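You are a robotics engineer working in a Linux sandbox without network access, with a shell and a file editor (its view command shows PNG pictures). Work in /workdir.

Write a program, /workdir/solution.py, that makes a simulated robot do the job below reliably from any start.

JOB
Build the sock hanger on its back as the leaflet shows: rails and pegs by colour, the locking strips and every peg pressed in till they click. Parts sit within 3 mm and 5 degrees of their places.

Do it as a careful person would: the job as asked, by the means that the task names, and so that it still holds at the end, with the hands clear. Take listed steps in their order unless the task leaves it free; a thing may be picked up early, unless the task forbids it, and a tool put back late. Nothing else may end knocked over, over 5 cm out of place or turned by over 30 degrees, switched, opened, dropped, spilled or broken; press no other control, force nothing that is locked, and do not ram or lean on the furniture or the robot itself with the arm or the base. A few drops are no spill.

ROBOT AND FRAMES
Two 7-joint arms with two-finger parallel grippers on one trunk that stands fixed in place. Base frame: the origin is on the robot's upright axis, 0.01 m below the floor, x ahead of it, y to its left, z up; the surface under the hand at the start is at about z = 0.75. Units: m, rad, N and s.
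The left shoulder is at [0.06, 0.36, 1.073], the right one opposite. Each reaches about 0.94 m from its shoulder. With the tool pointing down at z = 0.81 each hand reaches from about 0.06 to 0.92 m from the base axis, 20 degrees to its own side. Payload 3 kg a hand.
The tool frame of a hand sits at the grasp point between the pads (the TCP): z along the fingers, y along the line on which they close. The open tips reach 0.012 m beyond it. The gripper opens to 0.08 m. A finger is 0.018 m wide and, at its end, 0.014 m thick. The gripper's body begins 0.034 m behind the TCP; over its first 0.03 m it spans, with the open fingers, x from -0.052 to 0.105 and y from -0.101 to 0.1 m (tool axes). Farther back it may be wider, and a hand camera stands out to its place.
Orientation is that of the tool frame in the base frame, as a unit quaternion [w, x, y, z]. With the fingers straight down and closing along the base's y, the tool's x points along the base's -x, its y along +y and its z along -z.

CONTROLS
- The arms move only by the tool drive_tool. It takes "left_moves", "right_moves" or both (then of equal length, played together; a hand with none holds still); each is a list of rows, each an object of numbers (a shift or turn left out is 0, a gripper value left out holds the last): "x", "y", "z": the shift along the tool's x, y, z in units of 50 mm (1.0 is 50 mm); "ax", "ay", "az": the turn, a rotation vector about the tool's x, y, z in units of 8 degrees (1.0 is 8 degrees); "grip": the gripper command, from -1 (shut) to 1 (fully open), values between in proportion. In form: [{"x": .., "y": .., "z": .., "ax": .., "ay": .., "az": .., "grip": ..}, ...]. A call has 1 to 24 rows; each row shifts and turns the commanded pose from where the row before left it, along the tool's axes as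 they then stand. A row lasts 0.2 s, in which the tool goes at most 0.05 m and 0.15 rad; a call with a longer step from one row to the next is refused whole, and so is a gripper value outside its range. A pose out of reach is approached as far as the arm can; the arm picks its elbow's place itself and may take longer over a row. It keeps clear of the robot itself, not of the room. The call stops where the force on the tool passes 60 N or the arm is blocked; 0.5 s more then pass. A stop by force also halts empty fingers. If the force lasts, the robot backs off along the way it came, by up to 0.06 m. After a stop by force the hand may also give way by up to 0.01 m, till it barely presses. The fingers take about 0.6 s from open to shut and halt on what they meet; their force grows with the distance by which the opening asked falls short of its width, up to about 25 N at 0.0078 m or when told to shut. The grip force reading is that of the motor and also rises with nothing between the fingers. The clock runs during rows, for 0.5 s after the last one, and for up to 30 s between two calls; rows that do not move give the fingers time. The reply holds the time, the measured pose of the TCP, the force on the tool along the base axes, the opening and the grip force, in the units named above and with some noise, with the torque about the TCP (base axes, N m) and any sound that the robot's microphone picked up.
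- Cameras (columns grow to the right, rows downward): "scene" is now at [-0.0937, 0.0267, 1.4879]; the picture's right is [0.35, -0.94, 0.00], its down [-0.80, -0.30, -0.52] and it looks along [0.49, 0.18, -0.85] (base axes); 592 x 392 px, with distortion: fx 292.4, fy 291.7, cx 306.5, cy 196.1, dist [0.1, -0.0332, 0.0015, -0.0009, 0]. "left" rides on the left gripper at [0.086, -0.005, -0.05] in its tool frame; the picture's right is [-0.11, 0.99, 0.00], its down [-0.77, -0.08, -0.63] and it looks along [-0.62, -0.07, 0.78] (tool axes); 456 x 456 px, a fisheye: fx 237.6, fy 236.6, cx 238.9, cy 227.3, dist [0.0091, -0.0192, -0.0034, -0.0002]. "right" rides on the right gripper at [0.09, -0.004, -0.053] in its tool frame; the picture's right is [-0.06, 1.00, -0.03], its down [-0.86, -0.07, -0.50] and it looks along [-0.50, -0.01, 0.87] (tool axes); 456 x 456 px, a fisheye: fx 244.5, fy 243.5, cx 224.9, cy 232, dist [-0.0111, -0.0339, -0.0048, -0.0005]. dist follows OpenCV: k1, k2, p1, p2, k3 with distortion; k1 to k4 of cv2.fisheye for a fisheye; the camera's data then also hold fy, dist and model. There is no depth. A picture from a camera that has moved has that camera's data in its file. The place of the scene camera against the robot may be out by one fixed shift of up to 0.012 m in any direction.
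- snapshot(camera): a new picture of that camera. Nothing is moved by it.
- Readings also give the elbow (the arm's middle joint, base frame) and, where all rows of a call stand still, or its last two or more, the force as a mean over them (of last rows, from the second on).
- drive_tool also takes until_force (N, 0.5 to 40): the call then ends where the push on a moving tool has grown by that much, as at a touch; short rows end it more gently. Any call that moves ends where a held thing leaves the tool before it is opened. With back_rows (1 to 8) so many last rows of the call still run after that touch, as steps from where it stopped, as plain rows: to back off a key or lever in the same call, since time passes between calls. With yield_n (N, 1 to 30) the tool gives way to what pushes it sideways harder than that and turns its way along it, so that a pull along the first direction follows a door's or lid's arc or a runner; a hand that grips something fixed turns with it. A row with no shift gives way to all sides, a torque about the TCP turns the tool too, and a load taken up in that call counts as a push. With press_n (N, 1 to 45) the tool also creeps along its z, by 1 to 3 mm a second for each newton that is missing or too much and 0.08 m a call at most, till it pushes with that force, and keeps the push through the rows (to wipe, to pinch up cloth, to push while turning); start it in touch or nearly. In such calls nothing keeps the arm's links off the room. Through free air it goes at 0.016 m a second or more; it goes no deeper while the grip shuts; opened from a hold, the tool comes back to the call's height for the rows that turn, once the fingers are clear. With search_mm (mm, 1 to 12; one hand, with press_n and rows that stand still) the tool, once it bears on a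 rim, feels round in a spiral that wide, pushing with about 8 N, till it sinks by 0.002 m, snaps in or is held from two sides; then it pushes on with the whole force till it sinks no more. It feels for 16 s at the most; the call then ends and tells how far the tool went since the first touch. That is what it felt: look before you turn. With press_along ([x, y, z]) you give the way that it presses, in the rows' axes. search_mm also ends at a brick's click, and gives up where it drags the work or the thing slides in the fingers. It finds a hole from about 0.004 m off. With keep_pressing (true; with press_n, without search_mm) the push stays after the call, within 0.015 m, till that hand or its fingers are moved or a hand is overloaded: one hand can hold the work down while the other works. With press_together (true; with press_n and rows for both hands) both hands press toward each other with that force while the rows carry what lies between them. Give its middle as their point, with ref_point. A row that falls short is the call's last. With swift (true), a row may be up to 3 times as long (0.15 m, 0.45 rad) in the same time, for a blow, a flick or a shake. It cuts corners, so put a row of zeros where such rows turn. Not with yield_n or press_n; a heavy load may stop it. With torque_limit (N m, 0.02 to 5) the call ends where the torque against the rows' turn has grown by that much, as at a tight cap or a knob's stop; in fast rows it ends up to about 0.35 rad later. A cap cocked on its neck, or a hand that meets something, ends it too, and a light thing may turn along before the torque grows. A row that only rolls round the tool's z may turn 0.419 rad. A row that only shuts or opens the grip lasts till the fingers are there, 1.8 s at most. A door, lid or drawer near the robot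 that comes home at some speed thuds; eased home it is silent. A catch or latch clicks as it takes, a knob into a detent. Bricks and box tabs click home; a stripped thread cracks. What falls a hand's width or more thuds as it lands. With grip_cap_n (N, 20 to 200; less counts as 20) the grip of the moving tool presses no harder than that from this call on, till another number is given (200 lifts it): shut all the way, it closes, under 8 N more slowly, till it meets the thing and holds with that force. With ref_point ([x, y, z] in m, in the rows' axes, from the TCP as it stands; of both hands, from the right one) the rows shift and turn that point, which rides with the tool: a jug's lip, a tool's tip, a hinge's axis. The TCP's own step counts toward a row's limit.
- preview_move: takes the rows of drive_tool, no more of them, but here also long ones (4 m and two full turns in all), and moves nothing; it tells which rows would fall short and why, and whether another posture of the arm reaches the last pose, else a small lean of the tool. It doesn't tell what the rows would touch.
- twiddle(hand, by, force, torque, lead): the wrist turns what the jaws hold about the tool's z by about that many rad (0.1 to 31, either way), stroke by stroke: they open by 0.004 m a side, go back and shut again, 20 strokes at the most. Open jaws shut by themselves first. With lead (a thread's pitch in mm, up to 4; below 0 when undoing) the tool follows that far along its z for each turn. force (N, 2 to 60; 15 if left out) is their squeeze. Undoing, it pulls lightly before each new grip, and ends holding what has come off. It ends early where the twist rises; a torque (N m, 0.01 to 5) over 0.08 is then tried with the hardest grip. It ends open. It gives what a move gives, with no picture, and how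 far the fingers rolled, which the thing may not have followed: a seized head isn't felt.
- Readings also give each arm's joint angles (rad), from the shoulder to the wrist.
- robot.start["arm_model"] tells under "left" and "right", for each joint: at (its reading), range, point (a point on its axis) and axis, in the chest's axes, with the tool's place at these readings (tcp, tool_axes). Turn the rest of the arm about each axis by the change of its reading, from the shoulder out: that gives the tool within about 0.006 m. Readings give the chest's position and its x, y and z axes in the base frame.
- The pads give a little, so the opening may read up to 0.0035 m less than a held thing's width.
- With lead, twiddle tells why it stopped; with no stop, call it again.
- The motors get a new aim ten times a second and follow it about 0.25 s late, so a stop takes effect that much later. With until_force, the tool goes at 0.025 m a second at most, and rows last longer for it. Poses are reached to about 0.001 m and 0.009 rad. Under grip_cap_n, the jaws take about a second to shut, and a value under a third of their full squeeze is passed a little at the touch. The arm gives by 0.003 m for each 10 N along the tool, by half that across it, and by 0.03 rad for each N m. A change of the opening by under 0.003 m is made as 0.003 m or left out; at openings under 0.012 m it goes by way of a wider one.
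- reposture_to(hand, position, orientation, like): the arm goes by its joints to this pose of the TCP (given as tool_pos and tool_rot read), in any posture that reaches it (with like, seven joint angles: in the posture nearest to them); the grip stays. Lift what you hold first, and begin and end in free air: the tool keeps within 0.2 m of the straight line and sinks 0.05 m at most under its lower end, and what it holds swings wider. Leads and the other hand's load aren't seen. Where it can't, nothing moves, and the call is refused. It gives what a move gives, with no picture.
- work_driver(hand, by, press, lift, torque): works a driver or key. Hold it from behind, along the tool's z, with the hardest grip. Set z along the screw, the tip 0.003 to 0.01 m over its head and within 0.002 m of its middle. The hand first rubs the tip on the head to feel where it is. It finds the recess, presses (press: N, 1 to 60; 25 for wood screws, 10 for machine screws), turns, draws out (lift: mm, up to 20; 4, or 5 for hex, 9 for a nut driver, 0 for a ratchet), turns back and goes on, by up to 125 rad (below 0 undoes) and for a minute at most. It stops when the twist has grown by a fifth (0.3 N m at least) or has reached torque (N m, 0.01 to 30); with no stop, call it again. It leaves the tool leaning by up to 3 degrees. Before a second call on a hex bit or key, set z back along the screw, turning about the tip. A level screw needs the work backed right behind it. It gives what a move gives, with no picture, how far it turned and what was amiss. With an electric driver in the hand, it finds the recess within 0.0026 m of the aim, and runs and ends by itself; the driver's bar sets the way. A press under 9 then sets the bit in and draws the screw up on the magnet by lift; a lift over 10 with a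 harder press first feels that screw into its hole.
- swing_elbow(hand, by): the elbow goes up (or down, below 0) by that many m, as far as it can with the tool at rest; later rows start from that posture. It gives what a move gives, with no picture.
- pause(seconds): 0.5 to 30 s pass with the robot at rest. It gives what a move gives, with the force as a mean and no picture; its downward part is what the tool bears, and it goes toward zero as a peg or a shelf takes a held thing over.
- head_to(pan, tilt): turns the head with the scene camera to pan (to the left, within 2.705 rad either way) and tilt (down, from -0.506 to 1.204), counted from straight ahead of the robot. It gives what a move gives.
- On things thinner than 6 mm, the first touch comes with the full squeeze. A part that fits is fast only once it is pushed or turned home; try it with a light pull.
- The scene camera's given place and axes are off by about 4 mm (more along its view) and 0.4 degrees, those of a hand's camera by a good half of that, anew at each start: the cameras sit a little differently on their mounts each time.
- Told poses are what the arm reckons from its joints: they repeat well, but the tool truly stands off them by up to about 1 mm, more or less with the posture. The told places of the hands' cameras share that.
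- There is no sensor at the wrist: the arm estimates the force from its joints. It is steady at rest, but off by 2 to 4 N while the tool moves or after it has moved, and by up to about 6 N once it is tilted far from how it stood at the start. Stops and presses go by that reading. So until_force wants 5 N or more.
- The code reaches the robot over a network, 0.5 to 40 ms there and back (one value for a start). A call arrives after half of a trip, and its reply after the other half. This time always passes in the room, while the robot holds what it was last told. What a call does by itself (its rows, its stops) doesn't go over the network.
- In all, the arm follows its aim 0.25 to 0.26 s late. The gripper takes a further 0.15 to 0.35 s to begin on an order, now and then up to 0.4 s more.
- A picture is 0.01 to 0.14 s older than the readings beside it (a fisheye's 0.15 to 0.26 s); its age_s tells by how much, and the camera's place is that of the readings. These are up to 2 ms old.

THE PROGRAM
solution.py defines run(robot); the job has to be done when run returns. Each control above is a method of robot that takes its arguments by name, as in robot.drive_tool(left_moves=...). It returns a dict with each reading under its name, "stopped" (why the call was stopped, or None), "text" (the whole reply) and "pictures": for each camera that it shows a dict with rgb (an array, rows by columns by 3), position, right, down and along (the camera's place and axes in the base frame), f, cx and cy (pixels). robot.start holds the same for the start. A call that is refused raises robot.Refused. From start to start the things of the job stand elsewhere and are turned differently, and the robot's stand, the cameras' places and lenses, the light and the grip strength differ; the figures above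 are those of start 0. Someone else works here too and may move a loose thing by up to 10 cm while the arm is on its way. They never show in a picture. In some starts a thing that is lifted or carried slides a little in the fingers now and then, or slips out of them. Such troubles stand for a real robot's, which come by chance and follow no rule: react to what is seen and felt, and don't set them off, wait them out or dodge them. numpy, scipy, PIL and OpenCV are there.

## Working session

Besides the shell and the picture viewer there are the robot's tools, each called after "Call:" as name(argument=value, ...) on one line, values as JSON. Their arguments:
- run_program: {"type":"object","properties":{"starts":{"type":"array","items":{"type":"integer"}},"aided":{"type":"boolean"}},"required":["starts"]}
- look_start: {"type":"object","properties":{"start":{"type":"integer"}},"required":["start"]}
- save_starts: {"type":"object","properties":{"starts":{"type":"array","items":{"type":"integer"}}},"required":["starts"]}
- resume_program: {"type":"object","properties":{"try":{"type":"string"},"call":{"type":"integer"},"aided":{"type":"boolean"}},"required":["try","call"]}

Start 0 reads:
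time: 0.0
left_tool_pos: [0.4492, 0.3315, 1.0773]
left_tool_rot: [0.0, 0.001, 1.0, 0.0]
left_wrist_force: [0.0, 0.0, 0.0]
left_moment: [0.0, 0.0, 0.0]
left_finger_gap: 0.0801
left_grasp_force: 0.0
left_joint angles: [0.045, -0.489, 0.026, 2.545, 0.014, 1.086, 0.061]
left_elbow: [-0.016, 0.3611, 1.391]
right_tool_pos: [0.6054, -0.1383, 1.0086]
right_tool_rot: [0.0, 0.0, 1.0, 0.0]
right_wrist_force: [0.0, 0.0, 0.0]
right_moment: [0.0, 0.0, 0.0]
right_finger_gap: 0.0801
right_grasp_force: 0.1
right_joint angles: [0.29, 0.185, 0.099, 1.998, -0.023, 0.96, 0.401]
right_elbow: [0.191, -0.3122, 1.3678]
chest position: [0.0001, 0.0001, 1.0728]
chest axes: [[1.0, 0.0, 0.0], [0.0, 1.0, 0.0], [0.0, 0.0, 1.0]]
head pan, tilt: [0.363, 1.023]
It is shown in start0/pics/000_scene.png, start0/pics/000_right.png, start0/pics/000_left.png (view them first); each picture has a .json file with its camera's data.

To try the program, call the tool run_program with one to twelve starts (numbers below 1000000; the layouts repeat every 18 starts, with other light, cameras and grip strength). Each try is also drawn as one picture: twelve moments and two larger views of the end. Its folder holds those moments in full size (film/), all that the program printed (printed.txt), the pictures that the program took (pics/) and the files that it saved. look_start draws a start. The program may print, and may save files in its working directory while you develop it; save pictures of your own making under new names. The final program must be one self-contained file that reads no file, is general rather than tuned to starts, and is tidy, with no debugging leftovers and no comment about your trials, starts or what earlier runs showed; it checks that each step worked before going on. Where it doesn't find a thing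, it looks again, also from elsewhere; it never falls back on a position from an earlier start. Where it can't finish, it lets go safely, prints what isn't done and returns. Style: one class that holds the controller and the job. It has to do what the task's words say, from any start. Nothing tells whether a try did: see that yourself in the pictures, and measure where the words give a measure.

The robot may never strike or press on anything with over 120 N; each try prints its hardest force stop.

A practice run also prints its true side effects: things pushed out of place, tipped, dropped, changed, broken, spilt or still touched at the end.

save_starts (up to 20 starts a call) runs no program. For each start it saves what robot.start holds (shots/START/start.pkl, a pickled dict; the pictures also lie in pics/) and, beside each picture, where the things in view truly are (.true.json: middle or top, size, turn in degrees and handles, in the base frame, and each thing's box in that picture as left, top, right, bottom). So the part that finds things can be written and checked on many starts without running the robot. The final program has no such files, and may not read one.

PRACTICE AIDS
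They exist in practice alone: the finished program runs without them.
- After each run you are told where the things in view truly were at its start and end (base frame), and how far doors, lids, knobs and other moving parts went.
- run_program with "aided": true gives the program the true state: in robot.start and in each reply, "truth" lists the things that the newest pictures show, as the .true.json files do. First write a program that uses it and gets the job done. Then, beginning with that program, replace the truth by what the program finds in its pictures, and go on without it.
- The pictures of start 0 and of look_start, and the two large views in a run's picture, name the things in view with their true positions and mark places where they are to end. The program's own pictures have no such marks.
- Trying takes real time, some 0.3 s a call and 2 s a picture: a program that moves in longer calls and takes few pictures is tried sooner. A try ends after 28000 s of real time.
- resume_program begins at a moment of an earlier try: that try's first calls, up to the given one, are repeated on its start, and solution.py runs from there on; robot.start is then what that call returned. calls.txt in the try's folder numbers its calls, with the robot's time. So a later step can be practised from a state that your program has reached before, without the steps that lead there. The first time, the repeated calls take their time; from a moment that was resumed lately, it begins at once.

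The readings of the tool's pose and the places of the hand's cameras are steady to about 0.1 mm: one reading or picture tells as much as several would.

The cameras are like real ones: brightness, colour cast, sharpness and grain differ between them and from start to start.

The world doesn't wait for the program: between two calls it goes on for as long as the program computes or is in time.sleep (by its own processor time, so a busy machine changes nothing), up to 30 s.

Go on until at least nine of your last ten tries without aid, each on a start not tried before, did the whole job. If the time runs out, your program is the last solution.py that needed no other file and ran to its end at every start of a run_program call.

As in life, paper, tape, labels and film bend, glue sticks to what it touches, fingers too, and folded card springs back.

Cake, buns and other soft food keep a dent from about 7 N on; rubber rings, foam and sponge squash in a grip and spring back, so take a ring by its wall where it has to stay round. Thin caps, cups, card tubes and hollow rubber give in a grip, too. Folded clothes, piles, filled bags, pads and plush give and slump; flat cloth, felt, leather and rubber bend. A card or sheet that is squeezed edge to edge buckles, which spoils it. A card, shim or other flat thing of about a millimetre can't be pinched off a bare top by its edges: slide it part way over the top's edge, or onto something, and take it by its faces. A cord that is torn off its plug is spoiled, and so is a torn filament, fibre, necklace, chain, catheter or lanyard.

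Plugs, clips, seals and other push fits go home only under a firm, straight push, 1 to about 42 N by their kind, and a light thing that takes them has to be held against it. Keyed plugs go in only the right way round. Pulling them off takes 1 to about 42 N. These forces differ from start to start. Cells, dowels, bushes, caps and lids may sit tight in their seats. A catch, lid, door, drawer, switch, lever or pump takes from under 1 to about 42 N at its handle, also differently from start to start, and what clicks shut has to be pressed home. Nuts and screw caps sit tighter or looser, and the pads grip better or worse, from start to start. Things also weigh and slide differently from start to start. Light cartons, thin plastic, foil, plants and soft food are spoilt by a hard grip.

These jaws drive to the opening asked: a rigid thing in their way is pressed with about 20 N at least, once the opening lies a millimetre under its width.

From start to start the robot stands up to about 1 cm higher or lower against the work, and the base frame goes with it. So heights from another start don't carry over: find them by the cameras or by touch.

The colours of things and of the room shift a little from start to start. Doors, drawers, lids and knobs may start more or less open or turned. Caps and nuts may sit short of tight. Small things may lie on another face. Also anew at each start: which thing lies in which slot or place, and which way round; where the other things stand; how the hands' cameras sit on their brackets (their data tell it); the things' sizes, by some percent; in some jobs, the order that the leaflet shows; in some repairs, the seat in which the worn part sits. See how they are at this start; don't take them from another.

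```bash
cd /workdir; ls -laR . | head -50; cat start0/pics/*.json; nproc; free -g; python3 -c "import cv2, scipy, numpy; print(cv2.__version__, scipy.__version__, numpy.__version__)"
```

```text
.:
total 16
drwxr-xr-x  4 agent agent 4096 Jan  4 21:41 .
drwxr-xr-x 22 root  root  4096 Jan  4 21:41 ..
drwxr-xr-x  2 agent agent 4096 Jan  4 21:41 pics
drwxr-xr-x  3 agent agent 4096 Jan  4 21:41 start0

./pics:
total 8
drwxr-xr-x 2 agent agent 4096 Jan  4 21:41 .
drwxr-xr-x 4 agent agent 4096 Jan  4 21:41 ..

./start0:
total 12
drwxr-xr-x 3 agent agent 4096 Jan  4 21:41 .
drwxr-xr-x 4 agent agent 4096 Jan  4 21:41 ..
drwxr-xr-x 2 agent agent 4096 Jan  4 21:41 pics

./start0/pics:
total 948
drwxr-xr-x 2 agent agent   4096 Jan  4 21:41 .
drwxr-xr-x 3 agent agent   4096 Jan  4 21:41 ..
-rw-r--r-- 1 agent agent    278 Jan  1  1970 000_left.json
-rw-r--r-- 1 agent agent 342341 Jan  1  1970 000_left.png
-rw-r--r-- 1 agent agent    279 Jan  1  1970 000_right.json
-rw-r--r-- 1 agent agent 264919 Jan  1  1970 000_right.png
-rw-r--r-- 1 agent agent    274 Jan  1  1970 000_scene.json
-rw-r--r-- 1 agent agent 336414 Jan  1  1970 000_scene.png
{"position": [0.3631, 0.3275, 1.1269], "right": [0.1112, 0.9938, -0.0027], "down": [0.7749, -0.0849, 0.6264], "along": [0.6222, -0.0717, -0.7795], "f": 237.6, "cx": 238.9, "cy": 227.3, "fy": 236.6, "dist": [0.0091, -0.0192, -0.0034, -0.0002], "model": "fisheye", "age_s": 0.239}{"position": [0.5156, -0.1434, 1.0617], "right": [0.0608, 0.9977, 0.0303], "down": [0.8631, -0.0679, 0.5004], "along": [0.5014, -0.0043, -0.8653], "f": 244.5, "cx": 224.9, "cy": 232.0, "fy": 243.5, "dist": [-0.0111, -0.0339, -0.0048, -0.0005], "model": "fisheye", "age_s": 0.219}{"position": [-0.0937, 0.0267, 1.4879], "right": [0.3547, -0.935, 0.0], "down": [-0.7979, -0.3027, -0.5213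], "along": [0.4874, 0.1849, -0.8533], "f": 292.4, "cx": 306.5, "cy": 196.1, "fy": 291.7, "dist": [0.1, -0.0332, 0.0015, -0.0009, 0], "model": "radial", "age_s": 0.045}2
               total        used        free      shared  buff/cache   available
Mem:               3           0           3           0           0           3
Swap:              0           0           0
4.12.0 1.16.1 2.3.5
```

View /workdir/start0/pics/000_scene.png

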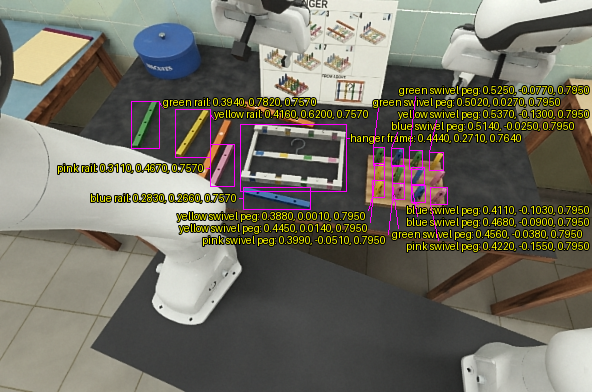

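View /workdir/start0/pics/000_right.png

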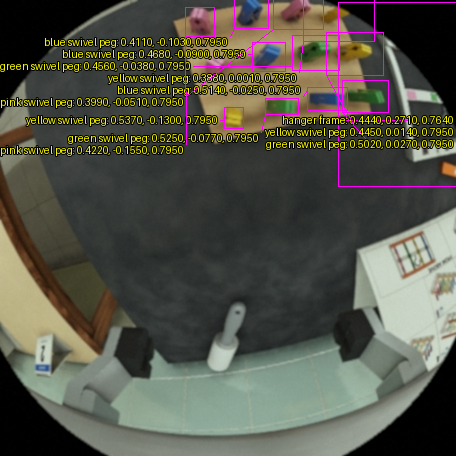

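View /workdir/start0/pics/000_left.png

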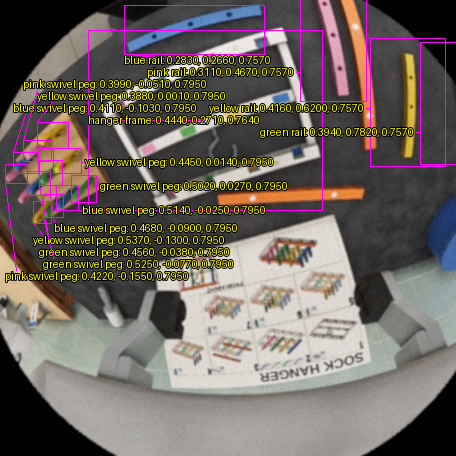

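Call:
save_starts(starts=[0,1,2,3,4,5,6,7,8,9,10,11,12,13,14,15,16,17])

```text
shots/0: start.pkl, pics/000_scene.true.json, pics/000_right.true.json, pics/000_left.true.json
shots/1: start.pkl, pics/000_scene.true.json, pics/000_right.true.json, pics/000_left.true.json
shots/2: start.pkl, pics/000_scene.true.json, pics/000_right.true.json, pics/000_left.true.json
shots/3: start.pkl, pics/000_scene.true.json, pics/000_right.true.json, pics/000_left.true.json
shots/4: start.pkl, pics/000_scene.true.json, pics/000_right.true.json, pics/000_left.true.json
shots/5: start.pkl, pics/000_scene.true.json, pics/000_right.true.json, pics/000_left.true.json
shots/6: start.pkl, pics/000_scene.true.json, pics/000_right.true.json, pics/000_left.true.json
shots/7: start.pkl, pics/000_scene.true.json, pics/000_right.true.json, pics/000_left.true.json
shots/8: start.pkl, pics/000_scene.true.json, pics/000_right.true.json, pics/000_left.true.json
shots/9: start.pkl, pics/000_scene.true.json, pics/000_right.true.json, pics/000_left.true.json
shots/10: start.pkl, pics/000_scene.true.json, pics/000_right.true.json, pics/000_left.true.json
shots/11: start.pkl, pics/000_scene.true.json, pics/000_right.true.json, pics/000_left.true.json
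shots/12: start.pkl, pics/000_scene.true.json, pics/000_right.true.json, pics/000_left.true.json
shots/13: start.pkl, pics/000_scene.true.json, pics/000_right.true.json, pics/000_left.true.json
shots/14: start.pkl, pics/000_scene.true.json, pics/000_right.true.json, pics/000_left.true.json
shots/15: start.pkl, pics/000_scene.true.json, pics/000_right.true.json, pics/000_left.true.json
shots/16: start.pkl, pics/000_scene.true.json, pics/000_right.true.json, pics/000_left.true.json
shots/17: start.pkl, pics/000_scene.true.json, pics/000_right.true.json, pics/000_left.true.json
```

```bash
cd /workdir; ls -la shots/0 shots/0/pics; cat shots/0/pics/000_scene.true.json; echo; cat shots/0/pics/000_left.true.json; python3 -c "
import pickle
d=pickle.load(open('shots/0/start.pkl','rb'))
for k,v in d.items():
    if k=='pictures':
        for c,p in v.items():
            print(c,{a:(b.shape if hasattr(b,'shape') and a=='rgb' else b) for a,b in p.items()})
    else: print(k,':',v)
"
```

```text
shots/0:
total 1916
drwxr-xr-x  3 agent agent    4096 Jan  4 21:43 .
drwxr-xr-x 20 agent agent    4096 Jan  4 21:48 ..
drwxr-xr-x  2 agent agent    4096 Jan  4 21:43 pics
-rw-r--r--  1 agent agent 1948859 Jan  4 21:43 start.pkl

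shots/0/pics:
total 928
drwxr-xr-x 2 agent agent   4096 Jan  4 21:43 .
drwxr-xr-x 3 agent agent   4096 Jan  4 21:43 ..
-rw-r--r-- 1 agent agent    278 Jan  1  1970 000_left.json
-rw-r--r-- 1 agent agent 332155 Jan  1  1970 000_left.png
-rw-r--r-- 1 agent agent   2809 Jan  1  1970 000_left.true.json
-rw-r--r-- 1 agent agent    279 Jan  1  1970 000_right.json
-rw-r--r-- 1 agent agent 252934 Jan  1  1970 000_right.png
-rw-r--r-- 1 agent agent   2703 Jan  1  1970 000_right.true.json
-rw-r--r-- 1 agent agent    274 Jan  1  1970 000_scene.json
-rw-r--r-- 1 agent agent 323663 Jan  1  1970 000_scene.png
-rw-r--r-- 1 agent agent   2839 Jan  1  1970 000_scene.true.json
{"time_s": 0.0, "things": [{"name": "hanger frame", "centre": [0.444, 0.271, 0.764], "size": [0.299, 0.213, 0.031], "yaw": -76.0, "tilt": 0, "foot_top_z": [0.749, 0.779], "box": [240, 124, 346, 191]}, {"name": "blue rail", "centre": [0.283, 0.266, 0.757], "size": [0.017, 0.198, 0.015], "yaw": 6.0, "tilt": 0, "foot_top_z": [0.75, 0.764], "box": [243, 187, 310, 209]}, {"name": "yellow rail", "centre": [0.416, 0.62, 0.757], "size": [0.017, 0.198, 0.015], "yaw": -85.0, "tilt": 0, "foot_top_z": [0.75, 0.764], "box": [175, 109, 210, 157]}, {"name": "green rail", "centre": [0.394, 0.782, 0.757], "size": [0.017, 0.198, 0.015], "yaw": 108.0, "tilt": 0, "foot_top_z": [0.75, 0.764], "box": [131, 101, 159, 148]}, {"name": "pink rail", "centre": [0.311, 0.467, 0.757], "size": [0.017, 0.198, 0.015], "yaw": -82.0, "tilt": 0, "foot_top_z": [0.75, 0.764], "box": [210, 144, 234, 186]}, {"name": "blue swivel peg", "centre": [0.411, -0.103, 0.795], "size": [0.015, 0.022, 0.076], "yaw": 29.0, "tilt": 0, "foot_top_z": [0.757, 0.833], "box": [411, 185, 425, 202]}, {"name": "blue swivel peg", "centre": [0.468, -0.09, 0.795], "size": [0.015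, 0.022, 0.076], "yaw": 70.0, "tilt": 0, "foot_top_z": [0.757, 0.833], "box": [411, 167, 424, 184]}, {"name": "blue swivel peg", "centre": [0.514, -0.025, 0.795], "size": [0.015, 0.022, 0.076], "yaw": -180.0, "tilt": 0, "foot_top_z": [0.757, 0.833], "box": [391, 148, 403, 166]}, {"name": "yellow swivel peg", "centre": [0.537, -0.13, 0.795], "size": [0.015, 0.022, 0.076], "yaw": 77.0, "tilt": 0, "foot_top_z": [0.757, 0.833], "box": [429, 152, 443, 170]}, {"name": "yellow swivel peg", "centre": [0.388, 0.001, 0.795], "size": [0.015, 0.022, 0.076], "yaw": 52.0, "tilt": 0, "foot_top_z": [0.757, 0.833], "box": [372, 180, 384, 197]}, {"name": "yellow swivel peg", "centre": [0.445, 0.014, 0.795], "size": [0.015, 0.022, 0.076], "yaw": -91.0, "tilt": 0, "foot_top_z": [0.757, 0.833], "box": [374, 163, 384, 180]}, {"name": "green swivel peg", "centre": [0.502, 0.027, 0.795], "size": [0.015, 0.022, 0.076], "yaw": 25.0, "tilt": 0, "foot_top_z": [0.757, 0.833], "box": [373, 147, 384, 165]}, {"name": "green swivel peg", "centre": [0.456, -0.038, 0.795], "size": [0.015, 0.022, 0.076], "yaw": 104.0, "tilt": 0, "foot_top_z": [0.757, 0.833], "box": [392, 165, 404, 183]}, {"name": "green swivel peg", "centre": [0.525, -0.077, 0.795], "size": [0.015, 0.022, 0.076], "yaw": -5.0, "tilt": 0, "foot_top_z": [0.757, 0.833], "box": [409, 150, 422, 169]}, {"name": "pink swivel peg", "centre": [0.399, -0.051, 0.795], "size": [0.015, 0.022, 0.076], "yaw": -169.0, "tilt": 0, "foot_top_z": [0.757, 0.833], "box": [392, 183, 404, 199]}, {"name": "pink swivel peg", "centre": [0.422, -0.155, 0.795], "size": [0.015, 0.022, 0.076], "yaw": 166.0, "tilt": 0, "foot_top_z": [0.757, 0.833], "box": [430, 187, 447, 204]}]}
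{"time_s": 0.0, "things": [{"name": "hanger frame", "centre": [0.444, 0.271, 0.764], "size": [0.299, 0.213, 0.031], "yaw": -76.0, "tilt": 0, "foot_top_z": [0.749, 0.779], "box": [88, 30, 322, 210]}, {"name": "blue rail", "centre": [0.283, 0.266, 0.757], "size": [0.017, 0.198, 0.015], "yaw": 6.0, "tilt": 0, "foot_top_z": [0.75, 0.764], "box": [124, 5, 264, 54]}, {"name": "yellow rail", "centre": [0.416, 0.62, 0.757], "size": [0.017, 0.198, 0.015], "yaw": -85.0, "tilt": 0, "foot_top_z": [0.75, 0.764], "box": [370, 38, 445, 166]}, {"name": "green rail", "centre": [0.394, 0.782, 0.757], "size": [0.017, 0.198, 0.015], "yaw": 108.0, "tilt": 0, "foot_top_z": [0.75, 0.764], "box": [420, 42, 491, 164]}, {"name": "pink rail", "centre": [0.311, 0.467, 0.757], "size": [0.017, 0.198, 0.015], "yaw": -82.0, "tilt": 0, "foot_top_z": [0.75, 0.764], "box": [300, -23, 366, 101]}, {"name": "blue swivel peg", "centre": [0.411, -0.103, 0.795], "size": [0.015, 0.022, 0.076], "yaw": 29.0, "tilt": 0, "foot_top_z": [0.757, 0.833], "box": [13, 152, 38, 173]}, {"name": "blue swivel peg", "centre": [0.468, -0.09, 0.795], "size": [0.015, 0.022, 0.076], "yaw": 70.0, "tilt": 0, "foot_top_z": [0.757, 0.833], "box": [27, 171, 50, 195]}, {"name": "blue swivel peg", "centre": [0.514, -0.025, 0.795], "size": [0.015, 0.022, 0.076], "yaw": -180.0, "tilt": 0, "foot_top_z": [0.757, 0.833], "box": [56, 185, 78, 210]}, {"name": "yellow swivel peg", "centre": [0.537, -0.13, 0.795], "size": [0.015, 0.022, 0.076], "yaw": 77.0, "tilt": 0, "foot_top_z": [0.757, 0.833], "box": [33, 201, 51, 223]}, {"name": "yellow swivel peg", "centre": [0.388, 0.001, 0.795], "size": [0.015, 0.022, 0.076], "yaw": 52.0, "tilt": 0, "foot_top_z": [0.757, 0.833], "box": [37, 122, 68, 148]}, {"name": "yellow swivel peg", "centre": [0.445, 0.014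, 0.795], "size": [0.015, 0.022, 0.076], "yaw": -91.0, "tilt": 0, "foot_top_z": [0.757, 0.833], "box": [53, 148, 81, 173]}, {"name": "green swivel peg", "centre": [0.502, 0.027, 0.795], "size": [0.015, 0.022, 0.076], "yaw": 25.0, "tilt": 0, "foot_top_z": [0.757, 0.833], "box": [71, 175, 96, 202]}, {"name": "green swivel peg", "centre": [0.456, -0.038, 0.795], "size": [0.015, 0.022, 0.076], "yaw": 104.0, "tilt": 0, "foot_top_z": [0.757, 0.833], "box": [39, 160, 62, 185]}, {"name": "green swivel peg", "centre": [0.525, -0.077, 0.795], "size": [0.015, 0.022, 0.076], "yaw": -5.0, "tilt": 0, "foot_top_z": [0.757, 0.833], "box": [43, 194, 63, 217]}, {"name": "pink swivel peg", "centre": [0.399, -0.051, 0.795], "size": [0.015, 0.022, 0.076], "yaw": -169.0, "tilt": 0, "foot_top_z": [0.757, 0.833], "box": [23, 140, 51, 161]}, {"name": "pink swivel peg", "centre": [0.422, -0.155, 0.795], "size": [0.015, 0.022, 0.076], "yaw": 166.0, "tilt": 0, "foot_top_z": [0.757, 0.833], "box": [5, 164, 27, 183]}]}stopped : None
text : time: 0.0
left_tool_pos: [0.4492, 0.3315, 1.0773]
left_tool_rot: [0.0, 0.001, 1.0, 0.0]
left_wrist_force: [0.0, 0.0, 0.0]
left_moment: [0.0, 0.0, 0.0]
left_finger_gap: 0.0801
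left_grasp_force: 0.0
left_joint angles: [0.045, -0.489, 0.026, 2.545, 0.014, 1.086, 0.061]
left_elbow: [-0.016, 0.3611, 1.391]
right_tool_pos: [0.6054, -0.1383, 1.0086]
right_tool_rot: [0.0, 0.0, 1.0, 0.0]
right_wrist_force: [0.0, 0.0, 0.0]
right_moment: [0.0, 0.0, 0.0]
right_finger_gap: 0.0801
right_grasp_force: 0.1
right_joint angles: [0.29, 0.185, 0.099, 1.998, -0.023, 0.96, 0.401]
right_elbow: [0.191, -0.3122, 1.3678]
chest position: [0.0001, 0.0001, 1.0728]
chest axes: [[1.0, 0.0, 0.0], [0.0, 1.0, 0.0], [0.0, 0.0, 1.0]]
head pan, tilt: [0.363, 1.023]
time : 0.0
left_tool_pos : [0.4492, 0.3315, 1.0773]
left_tool_rot : [0.0, 0.001, 1.0, 0.0]
left_wrist_force : [0.0, 0.0, 0.0]
left_moment : [0.0, 0.0, 0.0]
left_finger_gap : 0.0801
left_grasp_force : 0.0
left_joint angles : [0.045, -0.489, 0.026, 2.545, 0.014, 1.086, 0.061]
left_elbow : [-0.016, 0.3611, 1.391]
right_tool_pos : [0.6054, -0.1383, 1.0086]
right_tool_rot : [0.0, 0.0, 1.0, 0.0]
right_wrist_force : [0.0, 0.0, 0.0]
right_moment : [0.0, 0.0, 0.0]
right_finger_gap : 0.0801
right_grasp_force : 0.1
right_joint angles : [0.29, 0.185, 0.099, 1.998, -0.023, 0.96, 0.401]
right_elbow : [0.191, -0.3122, 1.3678]
chest position : [0.0001, 0.0001, 1.0728]
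chest axes : [[1.0, 0.0, 0.0], [0.0, 1.0, 0.0], [0.0, 0.0, 1.0]]
head pan, tilt : [0.363, 1.023]
scene {'position': array([-0.0937,  0.0267,  1.4879]), 'right': array([ 0.3547, -0.935 ,  0.    ]), 'down': array([-0.7979, -0.3027, -0.5213]), 'along': array([ 0.4874,  0.1849, -0.8533]), 'f': 292.4, 'cx': 306.5, 'cy': 196.1, 'fy': 291.7, 'dist': array([ 0.1   , -0.0332,  0.0015, -0.0009,  0.    ]), 'model': 'radial', 'age_s': 0.045, 'rgb': (392, 592, 3)}
right {'position': array([ 0.5156, -0.1434,  1.0617]), 'right': array([0.0608, 0.9977, 0.0303]), 'down': array([ 0.8631, -0.0679,  0.5004]), 'along': array([ 0.5014, -0.0043, -0.8653]), 'f': 244.5, 'cx': 224.9, 'cy': 232.0, 'fy': 243.5, 'dist': array([-0.0111, -0.0339, -0.0048, -0.0005]), 'model': 'fisheye', 'age_s': 0.219, 'rgb': (456, 456, 3)}
left {'position': array([0.3631, 0.3275, 1.1269]), 'right': array([ 0.1112,  0.9938, -0.0027]), 'down': array([ 0.7749, -0.0849,  0.6264]), 'along': array([ 0.6222, -0.0717, -0.7795]), 'f': 237.6, 'cx': 238.9, 'cy': 227.3, 'fy': 236.6, 'dist': array([ 0.0091, -0.0192, -0.0034, -0.0002]), 'model': 'fisheye', 'age_s': 0.239, 'rgb': (456, 456, 3)}
arm_model : {'left': {'at': [0.0452, -0.48939, 0.02635, 2.54539, 0.01361, 1.08559, 0.06109], 'range': [[-2.86234, 2.86234], [-1.72788, 1.72788], [-2.86234, 2.86234], [0.10472, 3.03687], [-2.86234, 2.86234], [-0.57596, 3.12414], [-3.64774, 2.07694]], 'point': [[0.06, 0.36, 0.0], [0.06, 0.36, 0.0], [-0.0884, 0.3667, 0.2789], [-0.0158, 0.3613, 0.3177], [0.3616, 0.3367, 0.2115], [0.3616, 0.3367, 0.2115], [0.4494, 0.3313, 0.1045]], 'axis': [[0.0, 0.0, -1.0], [0.0452, 0.999, 0.0], [0.4695, -0.0212, -0.8827], [0.0683, 0.9976, 0.0124], [-0.8828, 0.0547, 0.4665], [0.062, 0.9981, 0.0003], [0.0001, -0.0003, 1.0]], 'slides': [False, False, False, False,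 False, False, False], 'tcp': [0.4494, 0.3313, 0.0045], 'tool_axes': [[-1.0, 0.001, 0.0001], [0.001, 1.0, 0.0003], [-0.0001, 0.0003, -1.0]]}, 'right': {'at': [0.29042, 0.18518, 0.10001, 1.99805, -0.02234, 0.95923, 0.40143], 'range': [[-2.86234, 2.86234], [-1.72788, 1.72788], [-2.86234, 2.86234], [0.10472, 3.03687], [-2.86234, 2.86234], [-0.57596, 3.12414], [-3.64774, 2.07694]], 'point': [[0.06, -0.36, 0.0], [0.06, -0.36, 0.0], [0.1158, -0.3433, 0.3106], [0.1907, -0.3123, 0.2955], [0.5244, -0.1726, 0.1426], [0.5244, -0.1726, 0.1426], [0.6054, -0.1382, 0.0356]], 'axis': [[0.0, 0.0, 1.0], [-0.2863, 0.9581, 0.0], [0.1765, 0.0527, 0.9829], [-0.379, 0.9252, 0.0184], [0.7537, 0.3201, -0.574], [-0.3909, 0.9204, 0.0001], [0.0001, 0.0001, -1.0]], 'slides': [False, False, False, False, False, False, False], 'tcp': [0.6054, -0.1382, -0.0644], 'tool_axes': [[-1.0, -0.0001, -0.0001], [-0.0001, 1.0, 0.0001], [0.0001, 0.0001, -1.0]]}}
```

```bash
cd /workdir; mkdir -p tmp; python3 -c "
import cv2,numpy as np
ims=[cv2.imread(f'shots/{i}/pics/000_scene.png') for i in range(18)]
for k in range(2):
    cv2.imwrite(f'tmp/scenes{k}.png',np.vstack([np.hstack(ims[k*9+r*3:k*9+r*3+3]) for r in range(3)]))
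im=cv2.imread('shots/0/pics/000_scene.png')
cv2.imwrite('tmp/a.png',cv2.resize(im[0:230,110:470],None,fx=4,fy=4,interpolation=cv2.INTER_CUBIC))
"
```

```text
(no output)
```

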